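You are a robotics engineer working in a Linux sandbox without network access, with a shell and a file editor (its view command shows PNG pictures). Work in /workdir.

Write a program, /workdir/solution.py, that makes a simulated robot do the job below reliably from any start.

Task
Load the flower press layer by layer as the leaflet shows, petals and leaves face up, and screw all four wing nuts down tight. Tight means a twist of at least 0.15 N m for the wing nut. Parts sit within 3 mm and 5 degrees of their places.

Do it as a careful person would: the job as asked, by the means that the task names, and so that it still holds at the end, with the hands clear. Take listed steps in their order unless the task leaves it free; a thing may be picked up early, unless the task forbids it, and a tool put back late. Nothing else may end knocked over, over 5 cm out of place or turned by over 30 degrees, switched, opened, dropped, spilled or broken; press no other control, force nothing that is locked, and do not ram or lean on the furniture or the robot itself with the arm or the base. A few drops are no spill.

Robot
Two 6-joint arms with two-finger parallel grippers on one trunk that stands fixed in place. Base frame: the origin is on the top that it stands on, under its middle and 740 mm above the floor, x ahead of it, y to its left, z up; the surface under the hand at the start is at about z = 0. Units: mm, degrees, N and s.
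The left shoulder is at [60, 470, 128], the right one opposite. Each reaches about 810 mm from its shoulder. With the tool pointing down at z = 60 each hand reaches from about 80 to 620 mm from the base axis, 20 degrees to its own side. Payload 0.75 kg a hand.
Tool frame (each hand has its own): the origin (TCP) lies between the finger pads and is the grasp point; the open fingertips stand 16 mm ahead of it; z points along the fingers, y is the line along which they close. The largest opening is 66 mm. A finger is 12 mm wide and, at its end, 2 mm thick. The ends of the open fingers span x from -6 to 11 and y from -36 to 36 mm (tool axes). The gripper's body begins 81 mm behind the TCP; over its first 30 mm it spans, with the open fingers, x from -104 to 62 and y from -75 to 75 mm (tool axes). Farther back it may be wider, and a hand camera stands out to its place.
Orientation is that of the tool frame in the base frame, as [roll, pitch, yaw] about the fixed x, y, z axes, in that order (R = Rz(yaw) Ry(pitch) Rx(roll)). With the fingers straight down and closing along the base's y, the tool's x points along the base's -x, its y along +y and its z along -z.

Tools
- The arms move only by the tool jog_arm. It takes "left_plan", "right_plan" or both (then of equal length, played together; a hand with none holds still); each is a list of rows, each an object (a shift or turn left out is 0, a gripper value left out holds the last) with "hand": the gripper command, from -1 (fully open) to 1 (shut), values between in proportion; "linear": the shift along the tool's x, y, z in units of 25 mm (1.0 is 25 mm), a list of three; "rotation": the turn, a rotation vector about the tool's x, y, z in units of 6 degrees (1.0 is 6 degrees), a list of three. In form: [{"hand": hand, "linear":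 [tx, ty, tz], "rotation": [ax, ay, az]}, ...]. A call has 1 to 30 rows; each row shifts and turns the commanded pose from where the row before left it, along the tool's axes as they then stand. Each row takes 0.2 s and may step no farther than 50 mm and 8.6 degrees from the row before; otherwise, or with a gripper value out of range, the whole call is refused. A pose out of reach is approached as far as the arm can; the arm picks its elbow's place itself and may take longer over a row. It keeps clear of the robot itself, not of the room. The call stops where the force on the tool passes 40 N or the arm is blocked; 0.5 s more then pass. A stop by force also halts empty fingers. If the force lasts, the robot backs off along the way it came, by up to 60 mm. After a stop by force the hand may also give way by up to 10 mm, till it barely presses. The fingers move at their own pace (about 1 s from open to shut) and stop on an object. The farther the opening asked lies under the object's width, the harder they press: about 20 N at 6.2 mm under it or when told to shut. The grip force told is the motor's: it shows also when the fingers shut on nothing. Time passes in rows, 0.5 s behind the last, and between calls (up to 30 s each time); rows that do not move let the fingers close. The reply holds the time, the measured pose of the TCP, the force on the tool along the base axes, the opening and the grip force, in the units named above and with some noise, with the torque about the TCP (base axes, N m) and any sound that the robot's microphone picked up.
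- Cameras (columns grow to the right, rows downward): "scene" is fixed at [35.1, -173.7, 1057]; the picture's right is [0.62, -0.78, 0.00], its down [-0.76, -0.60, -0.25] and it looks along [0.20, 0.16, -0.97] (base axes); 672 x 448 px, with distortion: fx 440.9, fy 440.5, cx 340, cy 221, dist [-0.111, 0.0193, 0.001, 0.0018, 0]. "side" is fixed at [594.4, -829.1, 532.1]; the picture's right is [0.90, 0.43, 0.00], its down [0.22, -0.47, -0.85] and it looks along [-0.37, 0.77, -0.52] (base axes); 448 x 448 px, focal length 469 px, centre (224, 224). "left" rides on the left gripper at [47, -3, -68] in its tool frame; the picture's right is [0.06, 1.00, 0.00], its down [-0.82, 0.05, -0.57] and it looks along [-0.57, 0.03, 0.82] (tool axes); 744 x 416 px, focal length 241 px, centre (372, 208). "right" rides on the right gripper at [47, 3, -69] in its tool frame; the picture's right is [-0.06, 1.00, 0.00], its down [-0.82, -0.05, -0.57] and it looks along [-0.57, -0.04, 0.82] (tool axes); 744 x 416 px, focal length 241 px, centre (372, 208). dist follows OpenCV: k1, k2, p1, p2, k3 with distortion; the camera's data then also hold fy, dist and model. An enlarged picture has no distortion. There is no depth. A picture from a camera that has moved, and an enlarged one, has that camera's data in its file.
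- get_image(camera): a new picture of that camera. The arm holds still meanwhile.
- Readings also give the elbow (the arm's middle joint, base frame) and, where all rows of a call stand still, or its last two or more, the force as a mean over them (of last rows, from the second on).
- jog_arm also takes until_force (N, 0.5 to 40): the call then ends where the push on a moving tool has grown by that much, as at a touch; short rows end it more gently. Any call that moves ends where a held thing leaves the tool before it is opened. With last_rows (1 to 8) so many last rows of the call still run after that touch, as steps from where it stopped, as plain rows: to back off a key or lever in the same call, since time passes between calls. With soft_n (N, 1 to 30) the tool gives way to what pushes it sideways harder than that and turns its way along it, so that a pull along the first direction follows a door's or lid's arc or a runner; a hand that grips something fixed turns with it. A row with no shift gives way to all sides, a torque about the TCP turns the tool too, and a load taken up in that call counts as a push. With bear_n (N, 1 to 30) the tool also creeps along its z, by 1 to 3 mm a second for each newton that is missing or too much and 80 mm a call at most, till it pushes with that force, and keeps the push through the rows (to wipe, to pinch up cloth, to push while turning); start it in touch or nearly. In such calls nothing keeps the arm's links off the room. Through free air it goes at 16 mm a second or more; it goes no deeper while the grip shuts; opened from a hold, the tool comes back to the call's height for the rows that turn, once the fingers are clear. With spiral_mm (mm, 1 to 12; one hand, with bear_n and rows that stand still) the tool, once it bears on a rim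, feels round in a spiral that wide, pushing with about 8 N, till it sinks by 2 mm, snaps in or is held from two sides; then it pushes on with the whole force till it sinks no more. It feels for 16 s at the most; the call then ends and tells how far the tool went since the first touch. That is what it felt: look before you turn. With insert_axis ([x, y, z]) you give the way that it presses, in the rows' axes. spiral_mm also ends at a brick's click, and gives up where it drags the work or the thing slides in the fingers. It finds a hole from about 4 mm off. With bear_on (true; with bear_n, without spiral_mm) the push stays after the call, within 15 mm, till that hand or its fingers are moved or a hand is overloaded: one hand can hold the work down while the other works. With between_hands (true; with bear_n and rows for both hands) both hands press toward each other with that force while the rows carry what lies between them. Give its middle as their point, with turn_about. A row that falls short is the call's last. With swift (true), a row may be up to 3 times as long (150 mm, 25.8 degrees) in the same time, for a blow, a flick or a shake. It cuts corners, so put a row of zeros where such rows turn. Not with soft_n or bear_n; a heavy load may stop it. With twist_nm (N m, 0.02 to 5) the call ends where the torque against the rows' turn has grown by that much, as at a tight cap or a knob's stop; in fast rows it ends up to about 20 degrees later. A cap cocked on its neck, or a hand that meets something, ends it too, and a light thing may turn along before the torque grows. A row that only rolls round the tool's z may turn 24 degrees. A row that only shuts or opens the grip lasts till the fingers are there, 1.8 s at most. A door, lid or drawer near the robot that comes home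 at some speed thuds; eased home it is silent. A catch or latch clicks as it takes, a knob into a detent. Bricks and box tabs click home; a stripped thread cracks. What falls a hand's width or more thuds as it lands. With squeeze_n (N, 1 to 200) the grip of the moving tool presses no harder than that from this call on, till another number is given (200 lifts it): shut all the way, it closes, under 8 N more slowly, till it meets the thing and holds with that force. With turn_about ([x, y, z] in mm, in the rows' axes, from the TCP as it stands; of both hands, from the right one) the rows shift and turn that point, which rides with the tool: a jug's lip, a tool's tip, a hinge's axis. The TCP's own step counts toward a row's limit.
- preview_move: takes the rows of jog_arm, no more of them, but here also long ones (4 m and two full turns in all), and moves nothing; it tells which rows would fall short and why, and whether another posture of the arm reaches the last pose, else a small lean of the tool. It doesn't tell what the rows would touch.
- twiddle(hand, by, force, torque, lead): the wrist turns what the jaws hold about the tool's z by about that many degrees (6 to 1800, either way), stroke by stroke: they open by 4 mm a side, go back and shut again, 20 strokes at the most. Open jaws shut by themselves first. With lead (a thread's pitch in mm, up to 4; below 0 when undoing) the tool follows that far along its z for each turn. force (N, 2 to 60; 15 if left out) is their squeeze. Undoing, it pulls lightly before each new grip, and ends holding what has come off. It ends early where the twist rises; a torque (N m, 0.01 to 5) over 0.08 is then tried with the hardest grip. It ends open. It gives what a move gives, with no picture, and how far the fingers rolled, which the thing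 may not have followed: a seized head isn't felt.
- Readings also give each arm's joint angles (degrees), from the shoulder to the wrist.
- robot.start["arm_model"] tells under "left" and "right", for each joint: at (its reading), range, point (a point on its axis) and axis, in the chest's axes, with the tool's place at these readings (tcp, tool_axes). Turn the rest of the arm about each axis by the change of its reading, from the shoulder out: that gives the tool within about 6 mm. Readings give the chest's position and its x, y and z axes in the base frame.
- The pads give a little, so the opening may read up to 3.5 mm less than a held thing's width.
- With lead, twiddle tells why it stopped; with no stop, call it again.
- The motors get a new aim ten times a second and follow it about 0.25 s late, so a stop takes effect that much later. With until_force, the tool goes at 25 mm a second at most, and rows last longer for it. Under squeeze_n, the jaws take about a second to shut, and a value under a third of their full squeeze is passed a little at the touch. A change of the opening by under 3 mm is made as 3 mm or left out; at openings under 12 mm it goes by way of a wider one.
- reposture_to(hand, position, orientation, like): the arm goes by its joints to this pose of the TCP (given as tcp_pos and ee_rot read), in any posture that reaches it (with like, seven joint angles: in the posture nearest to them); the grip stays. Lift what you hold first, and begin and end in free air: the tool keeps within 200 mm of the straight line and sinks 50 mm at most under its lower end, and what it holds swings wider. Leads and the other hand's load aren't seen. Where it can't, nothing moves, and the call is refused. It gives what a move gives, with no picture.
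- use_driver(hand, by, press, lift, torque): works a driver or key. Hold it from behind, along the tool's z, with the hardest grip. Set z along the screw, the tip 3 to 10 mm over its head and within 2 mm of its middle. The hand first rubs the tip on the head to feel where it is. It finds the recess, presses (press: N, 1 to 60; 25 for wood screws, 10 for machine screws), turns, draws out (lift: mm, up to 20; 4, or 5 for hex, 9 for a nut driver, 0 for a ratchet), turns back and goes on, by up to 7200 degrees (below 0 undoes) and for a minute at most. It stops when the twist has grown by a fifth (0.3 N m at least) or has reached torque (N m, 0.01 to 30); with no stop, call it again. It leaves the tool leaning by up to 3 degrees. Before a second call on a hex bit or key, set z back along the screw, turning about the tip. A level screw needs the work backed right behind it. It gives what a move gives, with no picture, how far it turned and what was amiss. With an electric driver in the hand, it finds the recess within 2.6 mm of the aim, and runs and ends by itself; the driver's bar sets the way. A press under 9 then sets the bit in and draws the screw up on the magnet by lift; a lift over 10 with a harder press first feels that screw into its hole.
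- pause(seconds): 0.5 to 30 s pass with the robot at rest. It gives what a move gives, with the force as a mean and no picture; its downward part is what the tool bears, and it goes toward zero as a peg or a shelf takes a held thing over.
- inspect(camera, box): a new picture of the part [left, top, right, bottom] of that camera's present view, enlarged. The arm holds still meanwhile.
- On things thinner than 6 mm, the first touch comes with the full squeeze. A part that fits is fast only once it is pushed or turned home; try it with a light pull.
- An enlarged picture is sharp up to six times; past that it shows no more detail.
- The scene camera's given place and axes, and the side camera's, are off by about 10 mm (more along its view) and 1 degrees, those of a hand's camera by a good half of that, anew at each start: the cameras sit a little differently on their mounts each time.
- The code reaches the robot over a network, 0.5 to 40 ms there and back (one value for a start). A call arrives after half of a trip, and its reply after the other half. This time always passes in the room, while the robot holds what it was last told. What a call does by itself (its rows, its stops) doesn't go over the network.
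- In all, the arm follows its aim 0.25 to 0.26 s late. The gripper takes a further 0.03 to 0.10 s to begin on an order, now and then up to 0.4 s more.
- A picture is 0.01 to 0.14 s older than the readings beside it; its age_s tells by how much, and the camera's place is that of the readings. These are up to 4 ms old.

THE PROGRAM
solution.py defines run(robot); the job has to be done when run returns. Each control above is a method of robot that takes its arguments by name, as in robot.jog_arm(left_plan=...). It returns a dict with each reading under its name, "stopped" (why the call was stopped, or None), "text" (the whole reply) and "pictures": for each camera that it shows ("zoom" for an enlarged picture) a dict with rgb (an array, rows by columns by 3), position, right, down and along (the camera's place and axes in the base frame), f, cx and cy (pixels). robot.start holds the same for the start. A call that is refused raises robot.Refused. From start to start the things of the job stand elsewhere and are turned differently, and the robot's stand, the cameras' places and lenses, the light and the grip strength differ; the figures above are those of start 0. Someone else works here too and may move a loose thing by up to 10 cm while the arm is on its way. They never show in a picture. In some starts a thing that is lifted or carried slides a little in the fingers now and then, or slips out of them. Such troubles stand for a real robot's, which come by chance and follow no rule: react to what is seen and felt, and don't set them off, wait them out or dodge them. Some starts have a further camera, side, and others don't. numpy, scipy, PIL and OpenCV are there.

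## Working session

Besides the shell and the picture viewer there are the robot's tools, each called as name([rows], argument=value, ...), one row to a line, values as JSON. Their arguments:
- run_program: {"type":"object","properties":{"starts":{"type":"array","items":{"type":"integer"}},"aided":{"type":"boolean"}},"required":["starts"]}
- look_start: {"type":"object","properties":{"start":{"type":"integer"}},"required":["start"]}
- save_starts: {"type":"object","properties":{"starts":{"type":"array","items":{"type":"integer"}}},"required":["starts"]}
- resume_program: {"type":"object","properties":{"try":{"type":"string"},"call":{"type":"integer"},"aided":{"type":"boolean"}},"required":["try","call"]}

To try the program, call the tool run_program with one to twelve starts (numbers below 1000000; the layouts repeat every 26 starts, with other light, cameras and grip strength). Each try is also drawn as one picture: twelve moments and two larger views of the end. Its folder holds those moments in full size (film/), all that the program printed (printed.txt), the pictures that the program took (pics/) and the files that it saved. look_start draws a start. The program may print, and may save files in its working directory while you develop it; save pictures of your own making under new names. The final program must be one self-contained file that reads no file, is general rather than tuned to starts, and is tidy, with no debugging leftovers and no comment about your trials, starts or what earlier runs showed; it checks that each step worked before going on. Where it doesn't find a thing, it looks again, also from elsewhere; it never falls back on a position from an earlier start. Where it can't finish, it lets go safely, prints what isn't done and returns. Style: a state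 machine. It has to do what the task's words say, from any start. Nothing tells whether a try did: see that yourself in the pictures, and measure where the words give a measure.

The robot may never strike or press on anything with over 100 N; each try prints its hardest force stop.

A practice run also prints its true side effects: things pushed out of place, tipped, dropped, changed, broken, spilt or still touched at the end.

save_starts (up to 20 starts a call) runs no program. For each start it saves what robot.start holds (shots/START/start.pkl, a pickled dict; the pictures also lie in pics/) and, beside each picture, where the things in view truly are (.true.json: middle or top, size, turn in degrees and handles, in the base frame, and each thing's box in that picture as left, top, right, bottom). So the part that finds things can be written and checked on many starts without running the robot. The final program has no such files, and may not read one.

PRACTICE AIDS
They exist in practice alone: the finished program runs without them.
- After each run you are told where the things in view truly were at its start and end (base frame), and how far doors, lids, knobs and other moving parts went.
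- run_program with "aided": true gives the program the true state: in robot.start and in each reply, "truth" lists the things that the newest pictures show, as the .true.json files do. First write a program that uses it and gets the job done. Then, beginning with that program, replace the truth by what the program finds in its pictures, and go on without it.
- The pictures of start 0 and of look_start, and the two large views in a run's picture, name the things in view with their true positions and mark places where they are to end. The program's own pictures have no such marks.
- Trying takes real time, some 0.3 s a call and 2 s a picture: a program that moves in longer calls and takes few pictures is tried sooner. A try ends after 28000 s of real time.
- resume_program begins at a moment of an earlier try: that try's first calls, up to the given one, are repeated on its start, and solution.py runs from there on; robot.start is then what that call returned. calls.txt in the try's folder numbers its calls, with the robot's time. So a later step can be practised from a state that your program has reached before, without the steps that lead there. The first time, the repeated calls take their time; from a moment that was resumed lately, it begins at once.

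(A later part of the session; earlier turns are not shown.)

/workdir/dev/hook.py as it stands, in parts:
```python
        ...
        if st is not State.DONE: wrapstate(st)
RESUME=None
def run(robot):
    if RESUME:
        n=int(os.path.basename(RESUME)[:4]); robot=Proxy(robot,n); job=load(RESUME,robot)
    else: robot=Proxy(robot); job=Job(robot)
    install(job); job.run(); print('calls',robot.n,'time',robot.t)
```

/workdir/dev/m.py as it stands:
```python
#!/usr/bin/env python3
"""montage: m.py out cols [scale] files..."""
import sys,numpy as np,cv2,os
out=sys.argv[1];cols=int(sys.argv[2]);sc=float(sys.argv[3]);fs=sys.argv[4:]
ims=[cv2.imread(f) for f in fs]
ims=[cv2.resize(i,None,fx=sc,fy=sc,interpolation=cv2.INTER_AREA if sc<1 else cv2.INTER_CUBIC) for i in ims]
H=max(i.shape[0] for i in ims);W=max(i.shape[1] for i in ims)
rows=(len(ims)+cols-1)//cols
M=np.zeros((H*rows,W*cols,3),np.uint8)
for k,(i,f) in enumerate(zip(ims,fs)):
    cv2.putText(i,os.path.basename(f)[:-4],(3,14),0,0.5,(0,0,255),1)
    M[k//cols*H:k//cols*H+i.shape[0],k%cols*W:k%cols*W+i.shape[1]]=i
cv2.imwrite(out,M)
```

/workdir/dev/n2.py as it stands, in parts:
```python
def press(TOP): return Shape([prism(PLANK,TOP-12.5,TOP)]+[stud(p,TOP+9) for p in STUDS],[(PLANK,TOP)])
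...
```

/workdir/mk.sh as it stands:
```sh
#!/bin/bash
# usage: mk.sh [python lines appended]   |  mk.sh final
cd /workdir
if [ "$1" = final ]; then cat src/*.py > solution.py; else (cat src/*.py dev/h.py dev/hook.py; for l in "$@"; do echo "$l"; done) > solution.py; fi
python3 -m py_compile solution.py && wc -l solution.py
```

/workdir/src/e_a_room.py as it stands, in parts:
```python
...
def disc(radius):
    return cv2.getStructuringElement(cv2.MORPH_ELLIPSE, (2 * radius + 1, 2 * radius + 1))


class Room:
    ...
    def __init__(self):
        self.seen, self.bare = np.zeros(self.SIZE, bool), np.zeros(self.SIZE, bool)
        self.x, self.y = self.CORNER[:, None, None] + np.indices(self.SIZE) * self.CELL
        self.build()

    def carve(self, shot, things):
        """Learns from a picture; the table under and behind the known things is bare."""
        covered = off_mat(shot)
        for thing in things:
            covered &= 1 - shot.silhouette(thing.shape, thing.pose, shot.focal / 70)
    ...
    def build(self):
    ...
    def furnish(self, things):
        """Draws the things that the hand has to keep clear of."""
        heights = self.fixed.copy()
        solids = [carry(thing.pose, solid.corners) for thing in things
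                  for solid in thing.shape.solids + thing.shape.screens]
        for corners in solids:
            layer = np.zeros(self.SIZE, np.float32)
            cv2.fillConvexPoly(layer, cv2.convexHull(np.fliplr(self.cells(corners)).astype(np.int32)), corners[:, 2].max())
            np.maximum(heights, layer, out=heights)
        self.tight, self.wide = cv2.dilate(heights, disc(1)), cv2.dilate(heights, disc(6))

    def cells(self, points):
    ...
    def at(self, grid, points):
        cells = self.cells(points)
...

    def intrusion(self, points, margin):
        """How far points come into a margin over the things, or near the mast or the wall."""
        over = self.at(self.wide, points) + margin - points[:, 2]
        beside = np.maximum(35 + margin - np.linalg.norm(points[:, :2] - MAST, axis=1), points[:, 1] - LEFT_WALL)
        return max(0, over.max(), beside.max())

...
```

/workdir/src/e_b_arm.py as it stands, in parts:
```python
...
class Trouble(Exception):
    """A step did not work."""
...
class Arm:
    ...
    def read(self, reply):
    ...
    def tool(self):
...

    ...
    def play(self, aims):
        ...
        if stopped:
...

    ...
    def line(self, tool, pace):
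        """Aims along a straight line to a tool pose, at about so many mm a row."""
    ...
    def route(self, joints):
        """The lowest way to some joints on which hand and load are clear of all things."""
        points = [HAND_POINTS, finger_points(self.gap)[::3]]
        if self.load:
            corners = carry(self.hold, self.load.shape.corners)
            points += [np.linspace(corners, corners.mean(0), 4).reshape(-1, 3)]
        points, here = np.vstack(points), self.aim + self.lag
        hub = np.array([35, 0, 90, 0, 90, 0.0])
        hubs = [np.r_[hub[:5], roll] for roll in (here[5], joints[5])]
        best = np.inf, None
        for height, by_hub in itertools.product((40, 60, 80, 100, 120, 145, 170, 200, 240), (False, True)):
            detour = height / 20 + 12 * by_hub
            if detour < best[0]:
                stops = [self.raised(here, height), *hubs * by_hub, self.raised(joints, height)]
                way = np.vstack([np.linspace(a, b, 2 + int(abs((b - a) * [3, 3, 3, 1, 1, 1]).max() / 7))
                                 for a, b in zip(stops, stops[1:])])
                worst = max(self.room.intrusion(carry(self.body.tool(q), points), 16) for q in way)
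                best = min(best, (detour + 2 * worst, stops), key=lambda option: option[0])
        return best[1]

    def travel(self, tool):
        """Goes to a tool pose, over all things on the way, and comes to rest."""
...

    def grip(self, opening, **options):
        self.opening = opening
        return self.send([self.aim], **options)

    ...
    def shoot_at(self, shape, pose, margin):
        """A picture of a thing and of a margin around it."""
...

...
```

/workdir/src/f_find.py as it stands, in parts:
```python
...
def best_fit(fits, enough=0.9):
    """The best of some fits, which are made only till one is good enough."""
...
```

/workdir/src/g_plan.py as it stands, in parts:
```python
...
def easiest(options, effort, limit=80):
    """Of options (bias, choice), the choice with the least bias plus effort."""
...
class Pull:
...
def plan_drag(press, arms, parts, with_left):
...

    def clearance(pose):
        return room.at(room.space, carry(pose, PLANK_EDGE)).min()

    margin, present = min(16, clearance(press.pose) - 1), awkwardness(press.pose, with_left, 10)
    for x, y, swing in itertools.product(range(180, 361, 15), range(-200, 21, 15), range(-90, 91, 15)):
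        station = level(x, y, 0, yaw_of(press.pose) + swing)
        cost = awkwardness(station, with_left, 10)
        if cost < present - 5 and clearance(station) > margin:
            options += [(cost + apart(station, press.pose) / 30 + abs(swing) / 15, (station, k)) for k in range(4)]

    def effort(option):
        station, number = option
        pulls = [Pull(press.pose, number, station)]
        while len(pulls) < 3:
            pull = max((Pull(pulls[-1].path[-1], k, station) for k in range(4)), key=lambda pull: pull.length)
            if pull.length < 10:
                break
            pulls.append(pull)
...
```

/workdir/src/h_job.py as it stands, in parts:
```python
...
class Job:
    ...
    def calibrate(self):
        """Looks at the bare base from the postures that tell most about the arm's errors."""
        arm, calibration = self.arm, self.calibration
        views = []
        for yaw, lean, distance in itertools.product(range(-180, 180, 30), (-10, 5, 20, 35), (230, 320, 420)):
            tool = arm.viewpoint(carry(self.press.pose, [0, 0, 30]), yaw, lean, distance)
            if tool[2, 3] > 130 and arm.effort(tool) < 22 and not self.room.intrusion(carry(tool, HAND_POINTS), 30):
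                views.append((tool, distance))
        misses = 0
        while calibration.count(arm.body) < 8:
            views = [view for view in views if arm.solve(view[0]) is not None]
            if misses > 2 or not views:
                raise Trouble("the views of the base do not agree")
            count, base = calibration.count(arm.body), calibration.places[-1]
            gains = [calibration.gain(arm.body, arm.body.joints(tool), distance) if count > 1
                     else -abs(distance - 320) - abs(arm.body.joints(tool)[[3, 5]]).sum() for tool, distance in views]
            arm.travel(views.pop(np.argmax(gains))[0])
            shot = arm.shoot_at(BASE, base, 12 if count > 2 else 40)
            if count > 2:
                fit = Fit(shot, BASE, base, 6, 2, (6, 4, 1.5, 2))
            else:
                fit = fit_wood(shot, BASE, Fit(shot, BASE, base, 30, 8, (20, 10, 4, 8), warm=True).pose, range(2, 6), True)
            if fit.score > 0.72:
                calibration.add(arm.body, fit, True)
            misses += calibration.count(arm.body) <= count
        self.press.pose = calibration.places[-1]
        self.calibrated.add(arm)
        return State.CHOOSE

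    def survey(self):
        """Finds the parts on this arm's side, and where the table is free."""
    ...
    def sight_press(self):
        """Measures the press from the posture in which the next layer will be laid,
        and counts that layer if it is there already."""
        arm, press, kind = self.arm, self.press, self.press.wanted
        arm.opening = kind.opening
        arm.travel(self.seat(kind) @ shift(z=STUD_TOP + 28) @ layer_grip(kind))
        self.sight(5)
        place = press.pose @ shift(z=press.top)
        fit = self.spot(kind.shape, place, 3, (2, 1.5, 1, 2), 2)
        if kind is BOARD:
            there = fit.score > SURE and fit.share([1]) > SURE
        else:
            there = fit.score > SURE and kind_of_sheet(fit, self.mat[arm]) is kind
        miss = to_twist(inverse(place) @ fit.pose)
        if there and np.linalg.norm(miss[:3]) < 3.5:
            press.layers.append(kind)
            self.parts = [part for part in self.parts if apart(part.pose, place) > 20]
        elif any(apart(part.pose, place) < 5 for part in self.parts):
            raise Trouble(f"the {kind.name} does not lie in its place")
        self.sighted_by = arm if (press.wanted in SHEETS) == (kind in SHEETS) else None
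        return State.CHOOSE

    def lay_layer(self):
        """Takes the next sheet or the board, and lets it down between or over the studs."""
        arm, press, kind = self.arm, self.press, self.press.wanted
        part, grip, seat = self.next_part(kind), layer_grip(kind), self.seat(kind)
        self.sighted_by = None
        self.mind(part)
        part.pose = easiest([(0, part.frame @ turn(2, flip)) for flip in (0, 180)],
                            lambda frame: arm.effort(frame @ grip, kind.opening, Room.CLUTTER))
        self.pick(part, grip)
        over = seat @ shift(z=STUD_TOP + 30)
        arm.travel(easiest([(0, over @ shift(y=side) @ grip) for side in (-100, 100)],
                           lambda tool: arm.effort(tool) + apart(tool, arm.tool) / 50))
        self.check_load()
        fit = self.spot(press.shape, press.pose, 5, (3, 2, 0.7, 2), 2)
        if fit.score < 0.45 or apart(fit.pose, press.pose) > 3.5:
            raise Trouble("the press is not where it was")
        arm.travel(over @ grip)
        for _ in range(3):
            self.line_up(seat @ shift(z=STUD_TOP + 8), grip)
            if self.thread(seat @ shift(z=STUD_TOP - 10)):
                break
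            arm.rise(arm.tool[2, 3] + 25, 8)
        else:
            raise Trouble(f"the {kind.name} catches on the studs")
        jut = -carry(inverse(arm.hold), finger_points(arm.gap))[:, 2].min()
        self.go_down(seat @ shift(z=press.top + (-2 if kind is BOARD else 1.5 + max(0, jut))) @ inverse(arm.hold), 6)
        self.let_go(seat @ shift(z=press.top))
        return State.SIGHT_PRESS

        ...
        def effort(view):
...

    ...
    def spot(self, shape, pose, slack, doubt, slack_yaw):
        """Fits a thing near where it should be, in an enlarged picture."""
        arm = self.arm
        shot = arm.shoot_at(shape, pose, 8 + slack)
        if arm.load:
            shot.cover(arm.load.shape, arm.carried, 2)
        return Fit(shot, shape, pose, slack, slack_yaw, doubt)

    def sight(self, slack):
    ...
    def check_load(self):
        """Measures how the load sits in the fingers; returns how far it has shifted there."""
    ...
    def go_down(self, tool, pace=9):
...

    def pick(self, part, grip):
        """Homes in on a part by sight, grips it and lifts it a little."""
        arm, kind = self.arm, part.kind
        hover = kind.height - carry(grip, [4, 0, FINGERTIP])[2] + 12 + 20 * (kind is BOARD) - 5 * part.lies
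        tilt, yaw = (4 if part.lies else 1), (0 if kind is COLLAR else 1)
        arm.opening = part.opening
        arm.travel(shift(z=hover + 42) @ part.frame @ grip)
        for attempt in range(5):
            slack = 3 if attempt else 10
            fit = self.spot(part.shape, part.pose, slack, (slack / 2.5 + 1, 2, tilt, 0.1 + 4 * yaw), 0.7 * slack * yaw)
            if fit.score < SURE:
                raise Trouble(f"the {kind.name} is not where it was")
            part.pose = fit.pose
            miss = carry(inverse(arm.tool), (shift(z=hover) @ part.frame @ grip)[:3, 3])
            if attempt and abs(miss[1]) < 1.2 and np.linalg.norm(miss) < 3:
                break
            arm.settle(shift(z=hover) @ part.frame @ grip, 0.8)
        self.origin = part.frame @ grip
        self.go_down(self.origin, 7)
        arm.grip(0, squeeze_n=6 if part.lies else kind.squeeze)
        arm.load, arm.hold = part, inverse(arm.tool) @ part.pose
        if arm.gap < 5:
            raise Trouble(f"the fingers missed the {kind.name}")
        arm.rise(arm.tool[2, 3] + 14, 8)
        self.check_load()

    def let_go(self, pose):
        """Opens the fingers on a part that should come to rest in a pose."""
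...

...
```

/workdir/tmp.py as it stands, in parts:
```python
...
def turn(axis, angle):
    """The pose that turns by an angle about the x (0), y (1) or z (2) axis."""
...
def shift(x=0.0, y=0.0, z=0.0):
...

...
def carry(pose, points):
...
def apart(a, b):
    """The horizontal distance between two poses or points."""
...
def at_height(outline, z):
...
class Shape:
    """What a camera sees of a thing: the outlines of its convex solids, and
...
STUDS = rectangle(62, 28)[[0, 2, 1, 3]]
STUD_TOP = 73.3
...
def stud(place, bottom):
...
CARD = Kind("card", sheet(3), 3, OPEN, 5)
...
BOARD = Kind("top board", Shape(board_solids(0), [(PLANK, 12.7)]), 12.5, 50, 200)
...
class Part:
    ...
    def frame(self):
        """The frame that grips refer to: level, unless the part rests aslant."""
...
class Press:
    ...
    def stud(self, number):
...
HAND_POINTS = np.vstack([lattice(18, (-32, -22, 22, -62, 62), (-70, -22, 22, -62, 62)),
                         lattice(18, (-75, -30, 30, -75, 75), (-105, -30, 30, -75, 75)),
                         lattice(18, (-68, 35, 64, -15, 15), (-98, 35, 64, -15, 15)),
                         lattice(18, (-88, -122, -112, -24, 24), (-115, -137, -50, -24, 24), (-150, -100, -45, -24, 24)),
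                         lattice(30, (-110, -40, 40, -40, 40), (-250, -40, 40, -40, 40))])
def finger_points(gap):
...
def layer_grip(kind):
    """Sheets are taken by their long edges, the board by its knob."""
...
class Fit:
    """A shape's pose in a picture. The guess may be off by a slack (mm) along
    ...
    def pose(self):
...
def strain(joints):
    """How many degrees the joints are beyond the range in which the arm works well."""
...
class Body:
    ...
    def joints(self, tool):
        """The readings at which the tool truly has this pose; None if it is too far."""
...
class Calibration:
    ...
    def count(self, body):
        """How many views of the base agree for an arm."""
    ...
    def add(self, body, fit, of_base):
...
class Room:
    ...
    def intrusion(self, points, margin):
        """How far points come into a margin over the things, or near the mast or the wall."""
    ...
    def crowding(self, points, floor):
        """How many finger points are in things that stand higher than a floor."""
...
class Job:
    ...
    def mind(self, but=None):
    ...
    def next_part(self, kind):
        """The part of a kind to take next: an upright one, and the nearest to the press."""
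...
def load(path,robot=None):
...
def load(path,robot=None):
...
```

```bash
cd /workdir && R=runs/038_start8/ov; ls $R | grep -E '^0(061|063|067|433|434|440|444|448|449|488|77[0-3])'; python3 dev/m.py v/a.jpg 3 0.8 $R/0061* $R/0063* $R/0067* $R/0433* $R/0440* $R/0444* $R/0448* $R/0449* $R/0488* $R/076[5-9]* $R/077[0-3]*; sed -n '/^\[76[0-9] /,/^\[773/p' runs/038_start8/trace.txt | cut -c1-200; grep -E '^(76[4-9]|77[0-3]) ' runs/038_start8/log.txt | cut -c1-250
```

```text
0061_wing_nut.jpg
0063_wing_nut.jpg
0067_wing_nut.jpg
0433_press.jpg
0434_top_board.jpg
0440_top_board.jpg
0444_top_board.jpg
0448_top_board.jpg
0449_press.jpg
0488_press.jpg
0773_top_board.jpg
764 jog_arm 1326.0 right 9 {} [537.2, -332.6, 57.2] [14.4, 26.8, 0.0, 85.7, 4.7, 58.7, 142.3] [2.2, 2.6, 3.8] [-0.14, 0.21, 0.07] 50.0 0.1
765 inspect 1326.0 right 0 {}      
766 jog_arm 1328.1 right 7 {} [536.6, -333.2, 32.7] [14.4, 28.9, 0.0, 87.2, 4.8, 55.7, 142.2] [2.2, 0.0, 3.1] [-0.08, 0.26, 0.02] 50.0 0.1
767 jog_arm 1329.7 right 1 {'squeeze_n': 200} [536.0, -332.6, 31.8] [14.4, 29.0, 0.0, 87.3, 5.1, 55.6, 142.0] [-2.3, -1.1, 6.1] [0.11, -0.02, -0.03] 24.8 32.6
768 jog_arm 1331.2 right 5 {} [530.6, -334.1, 35.1] [14.4, 29.0, 0.0, 86.4, 4.9, 58.7, 142.2] [-0.2, 0.3, -5.6] [0.13, -0.24, -0.04] 24.8 32.8
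769 inspect 1331.2 right 0 {}      
770 jog_arm 1332.7 right 4 {} [533.4, -334.6, 82.5] [14.4, 25.9, 0.0, 81.7, 4.2, 66.2, 143.4] [0.9, 0.0, -7.0] [0.13, -0.2, -0.06] 24.8 32.4
771 jog_arm 1337.5 right 21 {} [392.7, -194.4, 103.2] [39.1, 19.8, 0.0, 87.2, 1.3, 76.6, 73.3] [8.7, 5.7, -2.5] [0.11, -0.24, 0.0] 24.8 33.4
772 jog_arm 1342.6 right 23 {} [225.4, -142.0, 123.5] [64.2, 14.0, 0.0, 93.1, -1.8, 87.3, 2.5] [4.9, 8.7, -1.5] [-0.02, -0.08, 0.05] 24.8 33.1
773 inspect 1342.6 right 0 {}      
```

View /workdir/v/a.jpg

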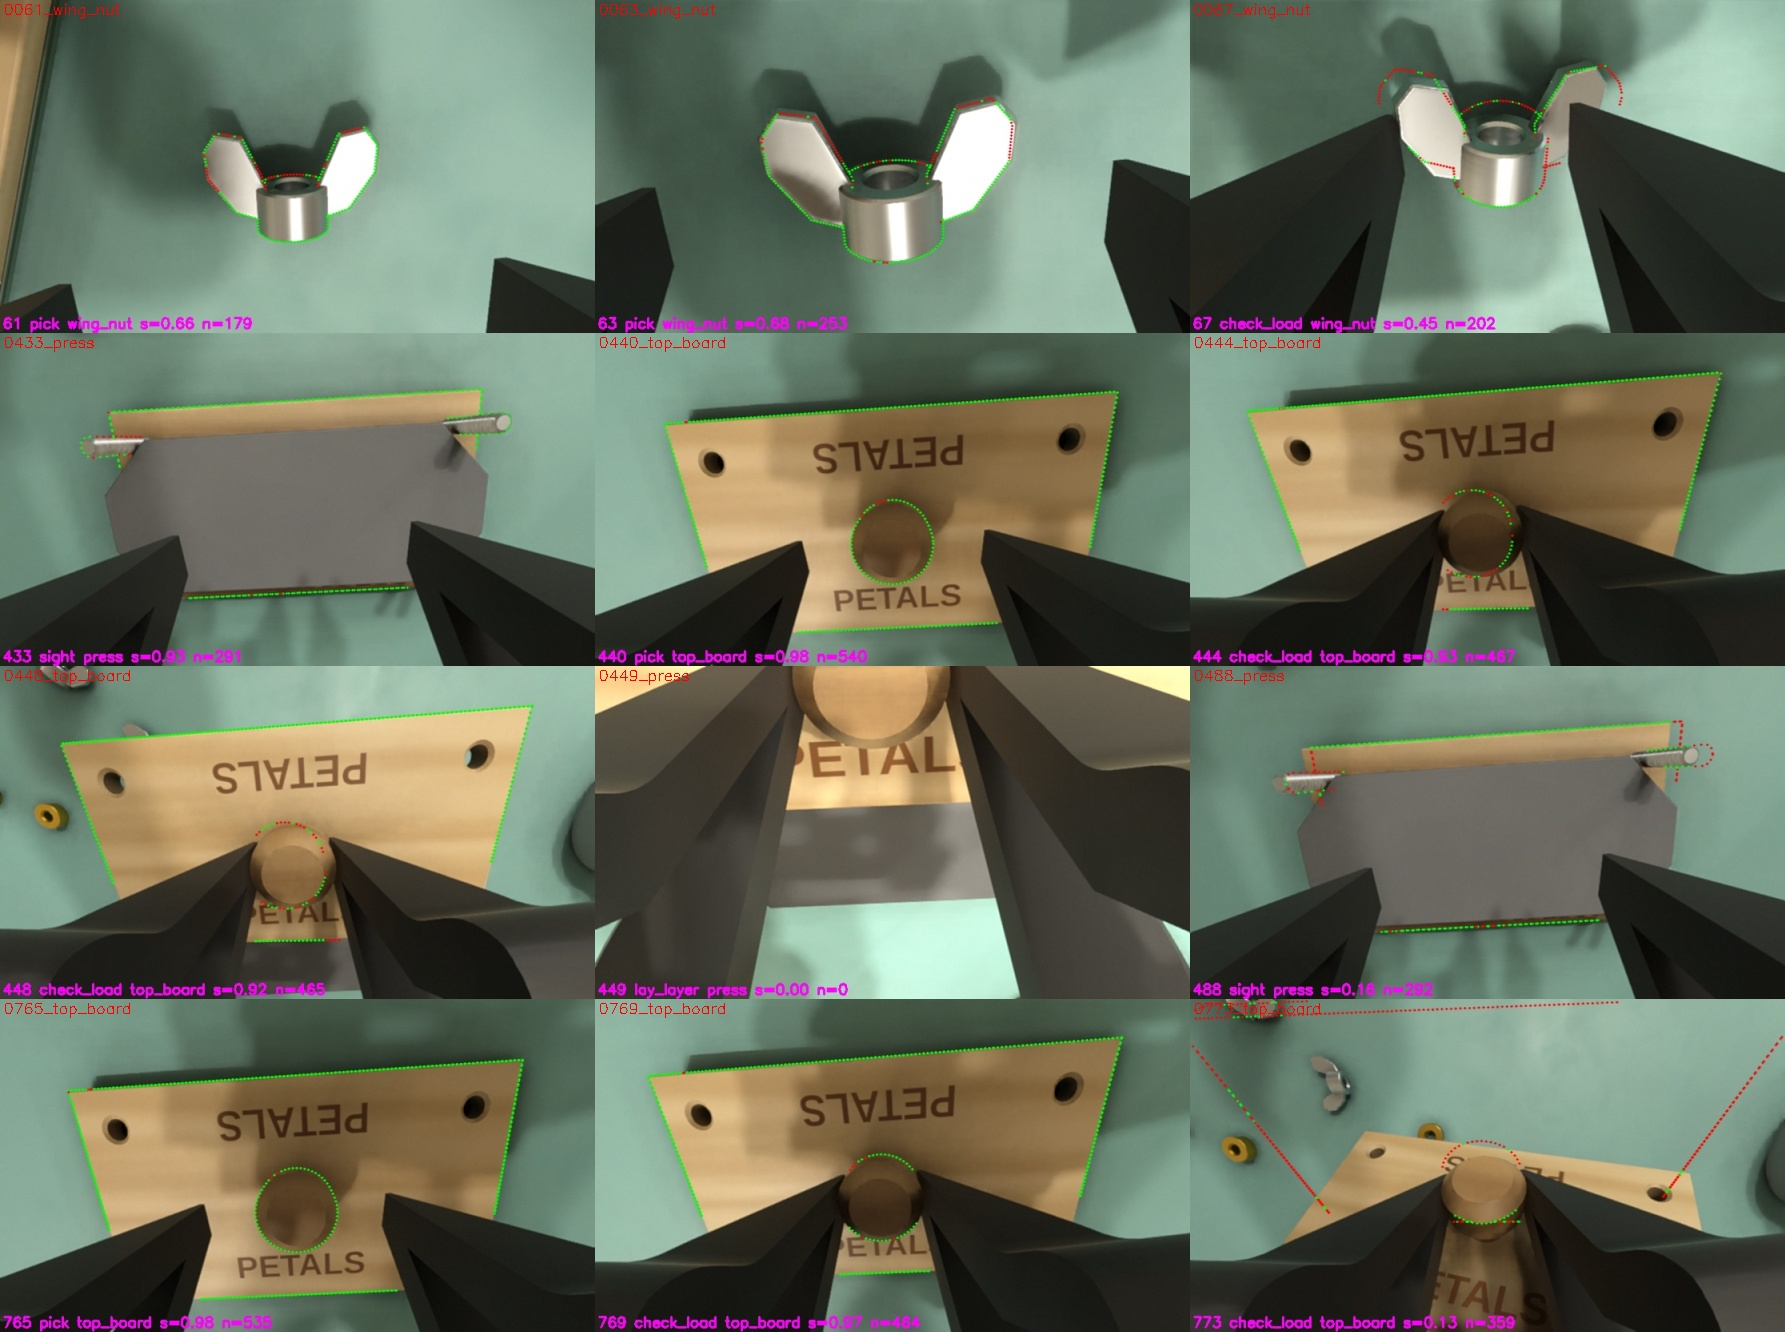

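```bash
cd /workdir && grep -E '^(44[5-7]|53[3-5]|59[2-4]|65[0-2]|7(09|10|11)|77[0-2]|77[4-9]|780) ' runs/038_start8/log.txt | cut -c1-200; ls runs/038_start8/film; grep -E '^(6[1-7]) ' runs/038_start8/log.txt | cut -c1-200
```

```text
445 jog_arm 799.0 right 4 {} [534.3, -332.1, 82.2] [14.4, 26.4, 0.0, 81.0, 5.0, 66.7, 141.0] [0.4, -0.4, -6.3] [0.08, -0.21, -0.03] 24.8 33.6
446 jog_arm 803.7 right 21 {} [391.4, -192.8, 106.1] [39.2, 19.8, 0.0, 86.7, 1.5, 77.3, 72.1] [10.0, 8.0, -2.3] [0.06, 0.0, -0.04] 24.8 33.1
447 jog_arm 808.9 right 23 {} [226.4, -142.0, 127.3] [64.1, 13.9, 0.0, 92.5, -1.8, 88.1, 2.2] [2.8, 7.0, -2.7] [0.32, -0.06, -0.03] 24.8 32.4
533 jog_arm 930.2 right 4 {} [532.1, -333.6, 83.9] [14.4, 25.9, 0.0, 81.6, 4.6, 66.7, 141.3] [0.9, 0.7, -6.5] [0.11, -0.22, 0.01] 24.8 33.3
534 jog_arm 934.9 right 21 {} [393.3, -192.7, 104.4] [39.1, 20.1, 0.0, 86.5, 1.5, 77.2, 71.8] [9.3, 6.4, -2.4] [0.23, -0.15, -0.04] 24.8 33.1
535 jog_arm 940.0 right 23 {} [226.0, -141.7, 127.2] [64.1, 13.9, 0.0, 92.4, -1.6, 88.2, 2.0] [5.9, 10.0, -0.6] [-0.04, 0.03, -0.02] 24.8 33.1
592 jog_arm 1030.2 right 4 {} [533.8, -331.2, 83.1] [14.6, 26.2, 0.0, 81.3, 4.8, 66.4, 141.8] [-0.2, 0.0, -6.7] [0.11, -0.23, -0.04] 24.8 33.1
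593 jog_arm 1035.0 right 21 {} [391.6, -192.4, 105.6] [39.3, 19.7, 0.0, 86.9, 1.5, 77.0, 72.4] [10.4, 7.7, -1.3] [0.11, 0.01, -0.05] 24.8 33.3
594 jog_arm 1040.1 right 23 {} [225.9, -143.2, 126.7] [64.0, 13.7, 0.0, 92.8, -1.7, 88.0, 2.2] [3.5, 6.5, -2.2] [0.17, -0.1, -0.03] 24.8 33.2
650 jog_arm 1127.4 right 4 {} [533.1, -333.9, 81.0] [14.4, 26.2, 0.0, 81.6, 4.5, 66.3, 141.8] [0.8, -0.9, -7.0] [0.12, -0.23, -0.05] 24.8 33.6
651 jog_arm 1132.2 right 21 {} [392.7, -193.0, 104.2] [39.1, 19.9, 0.0, 86.8, 1.4, 76.9, 72.2] [9.5, 7.2, -3.0] [0.17, -0.11, 0.01] 24.8 32.9
652 jog_arm 1137.3 right 23 {} [225.1, -142.9, 125.1] [64.2, 13.6, 0.0, 93.2, -1.7, 87.5, 2.3] [5.3, 10.1, -1.0] [-0.05, -0.02, 0.03] 24.8 33.0
709 jog_arm 1229.7 right 4 {} [532.3, -332.3, 83.3] [14.6, 25.9, 0.0, 81.7, 4.6, 66.3, 142.6] [0.9, 0.3, -6.7] [0.14, -0.24, -0.05] 24.8 33.3
710 jog_arm 1234.5 right 21 {} [391.8, -193.3, 104.2] [39.2, 19.8, 0.0, 87.0, 1.4, 76.9, 72.8] [9.5, 7.0, -1.9] [0.16, -0.06, -0.03] 24.8 33.6
711 jog_arm 1239.6 right 23 {} [224.9, -143.5, 124.7] [64.1, 13.6, 0.0, 93.3, -1.7, 87.5, 2.4] [5.6, 10.6, -1.0] [-0.17, 0.15, -0.06] 24.8 32.9
770 jog_arm 1332.7 right 4 {} [533.4, -334.6, 82.5] [14.4, 25.9, 0.0, 81.7, 4.2, 66.2, 143.4] [0.9, 0.0, -7.0] [0.13, -0.2, -0.06] 24.8 32.4
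771 jog_arm 1337.5 right 21 {} [392.7, -194.4, 103.2] [39.1, 19.8, 0.0, 87.2, 1.3, 76.6, 73.3] [8.7, 5.7, -2.5] [0.11, -0.24, 0.0] 24.8 33.4
772 jog_arm 1342.6 right 23 {} [225.4, -142.0, 123.5] [64.2, 14.0, 0.0, 93.1, -1.8, 87.3, 2.5] [4.9, 8.7, -1.5] [-0.02, -0.08, 0.05] 24.8 33.1
774 jog_arm 1345.0 right 4 {} [223.4, -145.5, 146.8] [64.3, 12.5, 0.0, 90.8, -1.8, 91.9, 2.4] [0.2, -0.4, -6.5] [0.24, -0.08, -0.01] 24.8 33.2
775 jog_arm 1349.8 right 21 {} [387.8, -198.0, 141.1] [39.3, 16.5, 0.0, 84.7, 0.8, 81.9, 73.2] [-6.6, -5.8, -2.2] [-0.07, 0.02, 0.03] 24.8 33.1
776 jog_arm 1354.7 right 21 {} [531.7, -336.7, 132.3] [14.3, 22.1, 0.0, 78.3, 3.7, 71.9, 144.5] [-8.3, -1.9, -2.2] [-0.05, 0.19, 0.02] 24.8 33.0
777 jog_arm 1356.7 right 7 {} [538.5, -341.3, 59.8] [13.6, 26.0, 0.0, 86.6, 4.3, 57.8, 142.8] [1.9, -1.7, 9.4] [0.14, 0.44, 0.12] 24.6 33.5
778 jog_arm 1359.0 right 9 {} [537.2, -339.9, 51.1] [13.6, 27.1, 0.0, 86.5, 4.8, 57.9, 142.6] [2.2, -1.5, 11.7] [-0.02, 0.38, 0.0] 24.6 33.5
779 jog_arm 1361.4 right 9 {} [537.5, -328.9, 49.7] [14.8, 27.4, 0.0, 86.3, 4.9, 57.2, 142.4] [0.8, 0.6, 11.8] [-0.1, 0.21, -0.02] 24.0 33.4
780 jog_arm 1363.7 right 9 {} [536.3, -330.9, 48.7] [14.6, 27.5, 0.0, 86.2, 5.0, 57.6, 142.0] [0.4, 1.1, 12.7] [-0.1, 0.2, -0.03] 23.5 33.1
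00_0s.png
01_50s.png
02_93s.png
03_153s.png
04_220s.png
05_358s.png
06_497s.png
07_721s.png
08_846s.png
09_1045s.png
10_1223s.png
11_1481s.png
61 inspect 117.0 right 0 {}      
62 jog_arm 119.4 right 9 {} [306.4, -147.7, 39.0] [53.7, 18.8, 0.0, 102.1, -2.6, 60.4, -138.4] [1.3, 0.5, 3.6] [-0.2, 0.13, -0.01] 50.0 0.1
63 inspect 119.4 right 0 {}      
64 jog_arm 121.4 right 7 {} [305.7, -147.5, 14.3] [53.9, 21.4, 0.0, 103.6, -3.1, 56.6, -138.1] [1.1, 0.4, 7.3] [-0.02, 0.18, -0.04] 50.0 0.1
65 jog_arm 127.5 right 1 {'squeeze_n': 6} [306.2, -148.4, 14.3] [53.8, 21.3, 0.0, 103.7, -2.9, 56.6, -138.2] [1.3, 0.7, 8.1] [-0.19, -0.03, -0.04] 40.5 4.1
66 jog_arm 129.1 right 5 {} [303.0, -152.2, 23.9] [53.8, 20.6, 0.0, 102.7, -2.9, 60.2, -138.2] [-0.1, -0.1, -5.7] [0.08, -0.15, 0.06] 25.1 0.1
67 inspect 129.1 right 0 {}      
```

View /workdir/runs/038_start8/film.png

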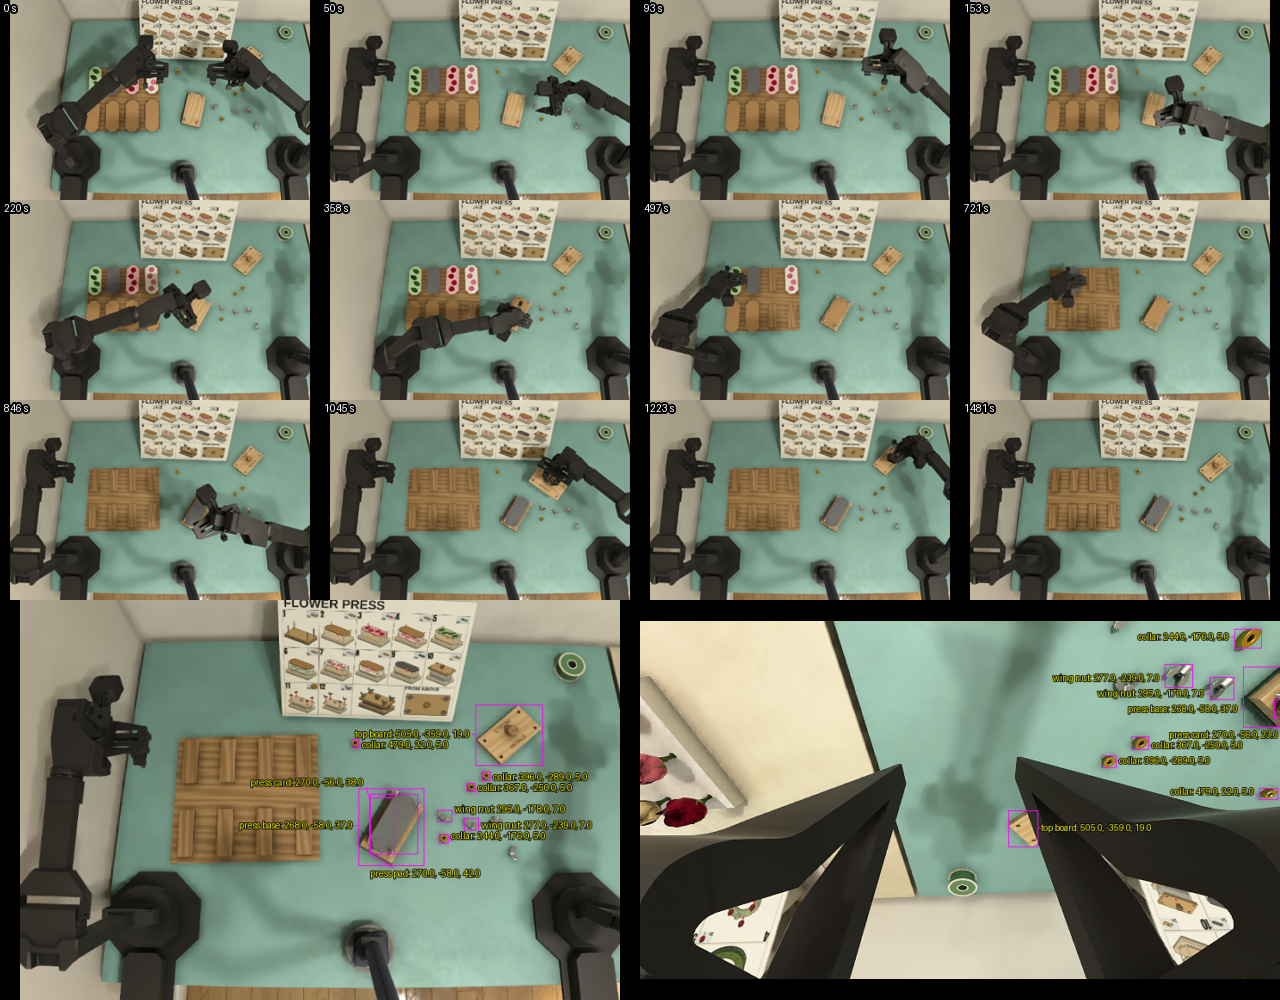

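```bash
cd /workdir && cat > dev/d4.py <<'EOF'
job=load('/workdir/runs/038_start0/st/0115_LAY_LAYER.pkl'); arm=job.arm; kind=CARD
part=job.next_part(kind); job.mind(part); grip=layer_grip(kind)
def why(tool,gap,floor):
    j=arm.body.joints(tool)
    return j, None if j is None else strain(j), job.room.intrusion(carry(tool,HAND_POINTS),4), job.room.crowding(carry(tool,finger_points(gap)),floor)
for f in (0,180): print('pick',why(part.frame@turn(2,f)@grip,66,25))
seat=job.seat(kind)
for f in (0,180): print('seat',why(job.press.pose@turn(2,f)@shift(z=30)@grip,66,100))
for s in (-100,100): print('side',why(seat@shift(y=s,z=STUD_TOP+30)@grip,66,0))
r=job.room
im=np.clip(r.fixed*2.5,0,255).astype(np.uint8)[::-1,::-1]
cv2.imwrite('v/a.png',cv2.resize(im,None,fx=2,fy=2,interpolation=0))
EOF
cat solution.py dev/d4.py > tmp.py && python3 tmp.py
```

```text
pick (array([61.38, 27.14, 92.91, 26.9 , 70.  , 61.05]), np.float64(0.0), np.float64(22.032564813358896), np.int64(0))
pick (array([ 83.18,  23.57,  99.04, -21.08,  62.42, -73.51]), np.float64(0.0), np.float64(29.502025096230625), np.int64(0))
seat (None, None, np.float64(2.5357575967897503), np.int64(0))
seat (array([  74.56,   35.66,   75.04,  -12.23,   53.71, -135.08]), np.float64(0.0), np.float64(2.5357575967897503), np.int64(0))
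side (array([  64.31,   20.84,   85.16,   -7.58,   55.85, -148.32]), np.float64(0.0), 0, np.int64(0))
side (array([  82.66,   50.44,   33.56,  -11.22,   81.57, -134.67]), np.float64(28.8777733656743), 0, np.int64(0))
```

View /workdir/v/a.png

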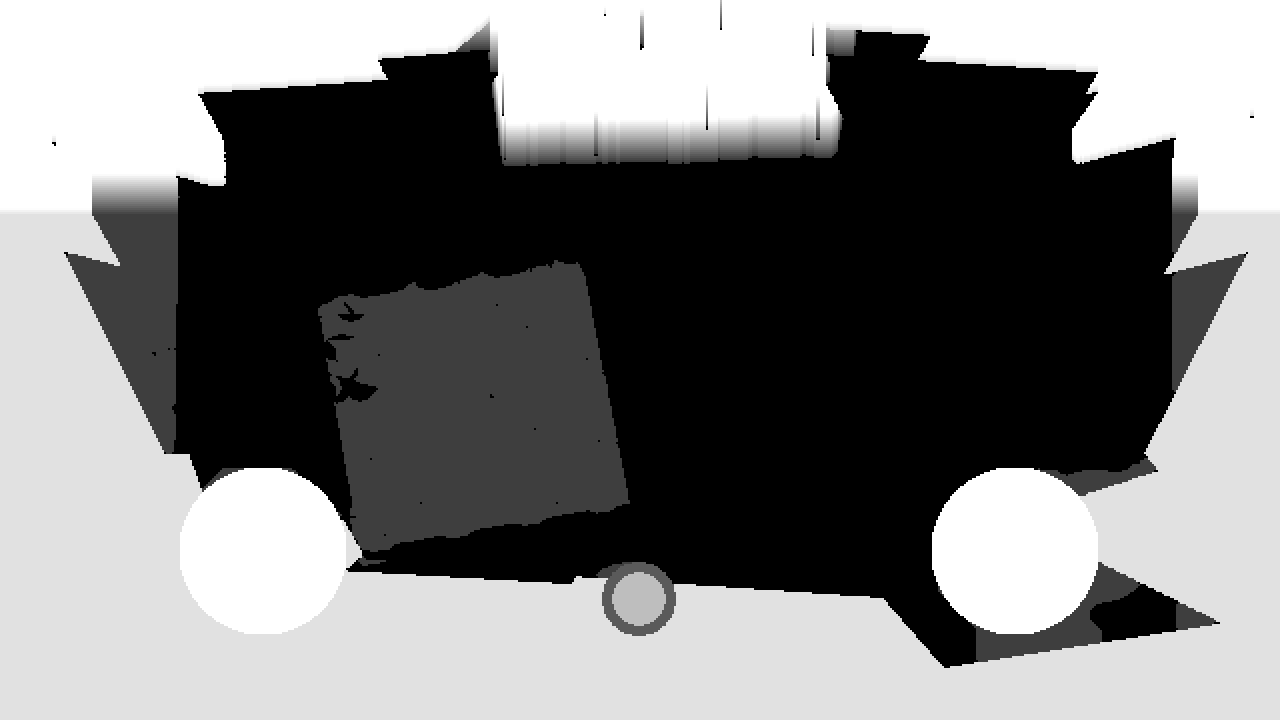

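```bash
cd /workdir && python3 - <<'EOF'
def sub(path,*pairs):
    s=open(path).read()
    for a,b in zip(pairs[::2],pairs[1::2]):
        assert s.count(a)==1,(path,s.count(a),a)
        s=s.replace(a,b)
    open(path,'w').write(s)
open('dev/sub.py','w').write('''def sub(path,*pairs):
    path='/workdir/src/'+path
    s=open(path).read()
    for a,b in zip(pairs[::2],pairs[1::2]):
        assert s.count(a)==1,(path,s.count(a),a)
        s=s.replace(a,b)
    open(path,'w').write(s)
def between(path,a,b,new):
    path='/workdir/src/'+path
    s=open(path).read(); i=s.index(a); j=s.index(b,i+1) if b else len(s)
    open(path,'w').write(s[:i]+new+s[j:])
''')
sub('src/e_a_room.py','''        self.tight, self.wide = cv2.dilate(heights, disc(1)), cv2.dilate(heights, disc(6))
''','''        self.tight, self.snug, self.wide = (cv2.dilate(heights, disc(cells)) for cells in (1, 3, 7))
''','''        over = self.at(self.wide, points) + margin - points[:, 2]
''','''        over = (3 * self.at(self.snug, points) + self.at(self.wide, points)) / 4 + margin - points[:, 2]
''')
sub('src/e_b_arm.py','carry(self.body.tool(q), points), 16)','carry(self.body.tool(q), points), 28)',
'''    def grip(self, opening, **options):
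''','''    def ease(self):
        """Takes the downward push off the tool; the joints' friction keeps it in place."""
        self.play(self.line(shift(z=4) @ self.goal, 9)[-1:])

    def grip(self, opening, **options):
''')
sub('src/g_plan.py','''        if cost < present - 5 and clearance(station) > margin:
''','''        if cost < present - 5 and clearance(station) > margin:
            cost += max(0, 45 - room.at(room.space, carry(station, at_height(STUDS, 0))).min())
''')
sub('src/h_job.py','''        arm.travel(easiest([(0, over @ shift(y=side) @ grip) for side in (-100, 100)],
                           lambda tool: arm.effort(tool) + apart(tool, arm.tool) / 50))
        self.check_load()
        fit = self.spot(press.shape, press.pose, 5, (3, 2, 0.7, 2), 2)
        if fit.score < 0.45 or apart(fit.pose, press.pose) > 3.5:
            raise Trouble("the press is not where it was")
''','''        if kind is not BOARD:
            arm.travel(easiest([(0, over @ shift(y=side) @ grip) for side in (-100, 100)],
                               lambda tool: arm.effort(tool) + apart(tool, arm.tool) / 50))
            self.check_load()
            fit = self.spot(press.shape, press.pose, 5, (3, 2, 0.7, 2), 2)
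            if fit.score < 0.45 or apart(fit.pose, press.pose) > 3.5:
                raise Trouble("the press is not where it was")
''','''        self.let_go(seat @ shift(z=press.top))
''','''        if kind is BOARD:
            tips = Shape([stud(place, press.top + BOARD.height) for place in STUDS])
            if Fit(arm.shoot_at(tips, seat, 10), tips, seat, 3, 1, (2, 2, 1, 1)).score < 0.45:
                raise Trouble("the studs do not show through the board")
        self.let_go(seat @ shift(z=press.top))
''','''        return Fit(shot, shape, pose, slack, slack_yaw, doubt)
''','''        return best_fit((Fit(shot, shape, pose, slack * share, slack_yaw * share, doubt) for share in (1, 0.4, 0)), 0.8)
''','''        self.go_down(self.origin, 7)
''','''        self.go_down(self.origin, 7)
        arm.ease()
''')
EOF
grep -n -i 'collar\|TROUBLE' runs/036_start12/trace.txt | grep -v fit_small | cut -c1-700 | head -12; grep 'truly' -r runs/036_start12/*.txt | head -3; python3 - <<'EOF'
import pickle,glob
prev=None
for k in (0,1,2,3,4,5,7,12,15,22,23,25):
    seen={}
    for f in sorted(glob.glob(f'/workdir/runs/036_start{k}/sh/*.pkl')):
        d=pickle.load(open(f,'rb'))
        for t in d['truth'] or []:
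            key=(t['name'],)+tuple(round(v/3) for v in t['centre'][:2])
            if key not in seen: seen[key]=(d['n'],d['state'],t['centre'])
    print(k,[(key[0],v[0],v[1],v[2]) for key,v in seen.items() if v[0]>60 and key[0] not in('press base','blotter','press card','press pad') and v[2][2]<9][:8])
EOF
```

```text
36:[55 88s] parts top board(369.0 -253.8 1.5 y152.8 t0.0) wing nut(259.5 -264.5 7.2 y-107.8 t93.5) collar(263.2 -108.8 0.5 y-0.0 t0.1) wing nut(313.5 -149.2 6.9 y141.4 t87.9) collar(189.5 -222.8 0.1 y-0.0 t0.1) collar(89.9 -345.6 0.4 y0.0 t0.1) wing nut(71.0 -0.2 6.8 y-43.2 t93.4) collar(60.0 -142.4 0.6 y-0.0 t0.0) wing nut(104.3 -91.1 6.4 y43.4 t89.3)
54:    [85] pick collar s=0.22 n=239 (274.0 -114.1 0.3 y-0.0 t0.1) 
55:[85 166s] !! TROUBLE the collar is not where it was
78:[115 198s] parts top board(377.9 -266.9 1.2 y150.6 t0.0) collar(200.4 -231.7 0.6 y0.0 t0.1) wing nut(267.7 -273.5 7.0 y-110.2 t89.8) collar(277.6 -118.4 0.2 y0.0 t0.1) wing nut(326.1 -161.0 6.9 y140.2 t87.3) collar(95.1 -347.8 -0.0 y-0.0 t0.1) wing nut(89.9 -1.8 7.3 y-42.3 t97.1) collar(74.0 -143.8 0.9 y-0.0 t0.1) wing nut(119.9 -94.4 6.7 y42.3 t89.0)
83:[125 221s] !! TROUBLE stopped in row 12 (right hand): the held thing left the tool; the commanded pose is now the measured one
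106:[155 255s] parts top board(377.1 -268.0 0.8 y150.6 t0.0) wing nut(267.1 -274.1 6.8 y-111.1 t92.9) collar(276.8 -118.9 0.2 y0.0 t0.1) wing nut(325.4 -161.2 6.7 y140.5 t87.0) wing nut(88.9 -1.5 7.4 y-41.9 t89.7) collar(73.4 -143.3 0.6 y-0.0 t0.1) collar(96.6 -349.2 0.4 y0.0 t0.1) wing nut(119.6 -93.7 7.1 y41.1 t89.7) collar(201.2 -230.5 -0.1 y-0.0 t0.1)
111:[165 279s] !! TROUBLE stopped in row 11 (right hand): the held thing left the tool; the commanded pose is now the measured one
134:[195 313s] parts top board(377.8 -267.6 1.6 y150.5 t0.0) wing nut(268.0 -274.2 7.4 y-109.5 t94.8) collar(277.7 -118.8 0.4 y-0.0 t0.1) wing nut(326.3 -161.3 7.1 y140.6 t89.7) collar(199.6 -230.3 0.0 y0.0 t0.1) collar(95.3 -349.0 0.5 y-0.0 t0.1) collar(73.9 -143.7 1.0 y-0.0 t0.1) wing nut(89.5 -2.2 7.3 y-42.6 t94.2) wing nut(119.9 -94.4 6.5 y41.5 t89.0)
136:    [197] pick collar s=0.77 n=210 (276.9 -118.1 1.0 y-0.0 t0.4) 
137:    [200] pick collar s=0.86 n=300 (276.7 -117.8 1.0 y-0.0 t0.5) 
138:    [204] check_load collar s=0.97 n=172 (272.9 -124.0 7.0 y-0.4 t2.3) 
139:    [207] check_load collar s=0.98 n=174 (150.1 -193.0 26.9 y-0.5 t1.1) 
0 []
1 [('collar', 77, 'MOVE_PRESS', [137.0, -66.0, 5.0])]
2 []
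3 [('collar', 194, 'MOVE_PRESS', [340.0, -214.0, 5.0])]
4 []
5 [('collar', 86, 'MOVE_PRESS', [412.0, -161.0, 8.0])]
7 []
12 []
15 [('collar', 64, 'MOVE_PRESS', [271.0, -38.0, 8.0]), ('collar', 77, 'FIND_PRESS', [133.0, -159.0, 5.0])]
22 []
23 [('collar', 76, 'MOVE_PRESS', [246.0, -206.0, 5.0]), ('wing nut', 243, 'MOVE_PRESS', [222.0, -116.0, 7.0]), ('wing nut', 253, 'FIND_PRESS', [196.0, -125.0, 7.0])]
25 [('wing nut', 100, 'MOVE_PRESS', [230.0, -187.0, 6.0]), ('wing nut', 138, 'MOVE_PRESS', [270.0, -309.0, 7.0])]
```

```bash
cd /workdir && python3 - <<'EOF'
import sys; sys.path.insert(0,'dev')
from sub import *
sub('e_a_room.py','''        self.seen, self.bare = np.zeros(self.SIZE, bool), np.zeros(self.SIZE, bool)
        self.x, self.y = self.CORNER[:, None, None] + np.indices(self.SIZE) * self.CELL
        self.build()
''','''        self.x, self.y = self.CORNER[:, None, None] + np.indices(self.SIZE) * self.CELL
        self.forget()
        self.build()

    def forget(self):
        self.seen, self.bare = np.zeros(self.SIZE, bool), np.zeros(self.SIZE, bool)
''')
sub('h_job.py','''        self.calibrated.add(arm)
''','''        self.calibrated.add(arm)
        self.surveyed.clear()
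        self.room.forget()
''','''        """Looks at the bare base from the postures that tell most about the arm's errors."""
''','''        """Looks at the bare base from the postures that tell most about the arm's errors.
        That also corrects the other arm, so what it has surveyed is out of date."""
''')
s=open('dev/hook.py').read()
s=s.replace("job=load(RESUME,robot)\n","job=load(RESUME,robot); job.mind(); job.troubles=[]; FIX and FIX(job)\n").replace("RESUME=None","RESUME=None; FIX=None")
open('dev/hook.py','w').write(s)
EOF
./mk.sh 'RESUME="/workdir/runs/038_start8/st/0431_SIGHT_PRESS.pkl"' 'STOP_AT=lambda j: len(j.troubles)>2'
```

```text
2005 solution.py
```

resume_program(try="038_start8", call=431, aided=true)

```text
start 8: the program ran to its end; ended at 901 s after 114 calls; force stops 0; side effects: none; picture: runs/039_start8/film.png
truly, at the start (base frame, mm): press base middle [286.0, -48.0, 37.0], turned -14.0 degrees; press card middle [259.0, 142.0, 18.0], turned 0.0 degrees; blotter middle [432.0, 237.0, 17.0], turned 0.0 degrees; press card middle [256.0, 232.0, 18.0], turned 2.0 degrees; blotter middle [427.0, 417.0, 17.0], turned 3.0 degrees; press card middle [253.0, 322.0, 18.0], turned 3.0 degrees; blotter middle [435.0, 147.0, 17.0], turned 3.0 degrees; press card middle [251.0, 412.0, 18.0], turned 0.0 degrees; press pad middle [429.0, 327.0, 19.0], turned 2.0 degrees; top board middle [541.0, -328.0, 19.0], turned 137.0 degrees; collar middle [479.0, 22.0, 5.0], turned -23.0 degrees; collar middle [396.0, -289.0, 5.0], turned -84.0 degrees; collar middle [244.0, -176.0, 5.0], turned 137.0 degrees; collar middle [367.0, -250.0, 5.0], turned 50.0 degrees; wing nut middle [303.0, -144.0, 7.0], turned 99.0 degrees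; wing nut middle [277.0, -239.0, 7.0], turned 60.0 degrees
truly, at the end (base frame, mm): press base middle [269.0, -58.0, 37.0], turned -31.0 degrees; press card middle [270.0, -56.0, 23.0], turned 149.0 degrees; blotter middle [269.0, -56.0, 26.0], turned -31.0 degrees; press card middle [269.0, -57.0, 28.0], turned 149.0 degrees; blotter middle [269.0, -57.0, 31.0], turned -31.0 degrees; press card middle [269.0, -57.0, 33.0], turned 149.0 degrees; blotter middle [269.0, -56.0, 35.0], turned -31.0 degrees; press card middle [270.0, -56.0, 38.0], turned 149.0 degrees; press pad middle [270.0, -58.0, 42.0], turned -31.0 degrees; top board middle [269.0, -58.0, 63.0], turned -31.0 degrees; collar middle [479.0, 22.0, 5.0], turned -23.0 degrees; collar middle [396.0, -289.0, 5.0], turned -84.0 degrees; collar middle [244.0, -176.0, 5.0], turned 137.0 degrees; collar middle [367.0, -250.0, 5.0], turned 50.0 degrees; wing nut middle [295.0, -178.0, 7.0], turned 51.0 degrees; wing nut middle [277.0, -239.0, 7.0], turned 60.0 degrees
[465] SIGHT_PRESS: the press is not where it was
[505] FIND_PRESS: the press is not to be seen
[545] FIND_PRESS: the press is not to be seen
stop at RECOVER 545 900.0
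calls 545 time 900.0
```

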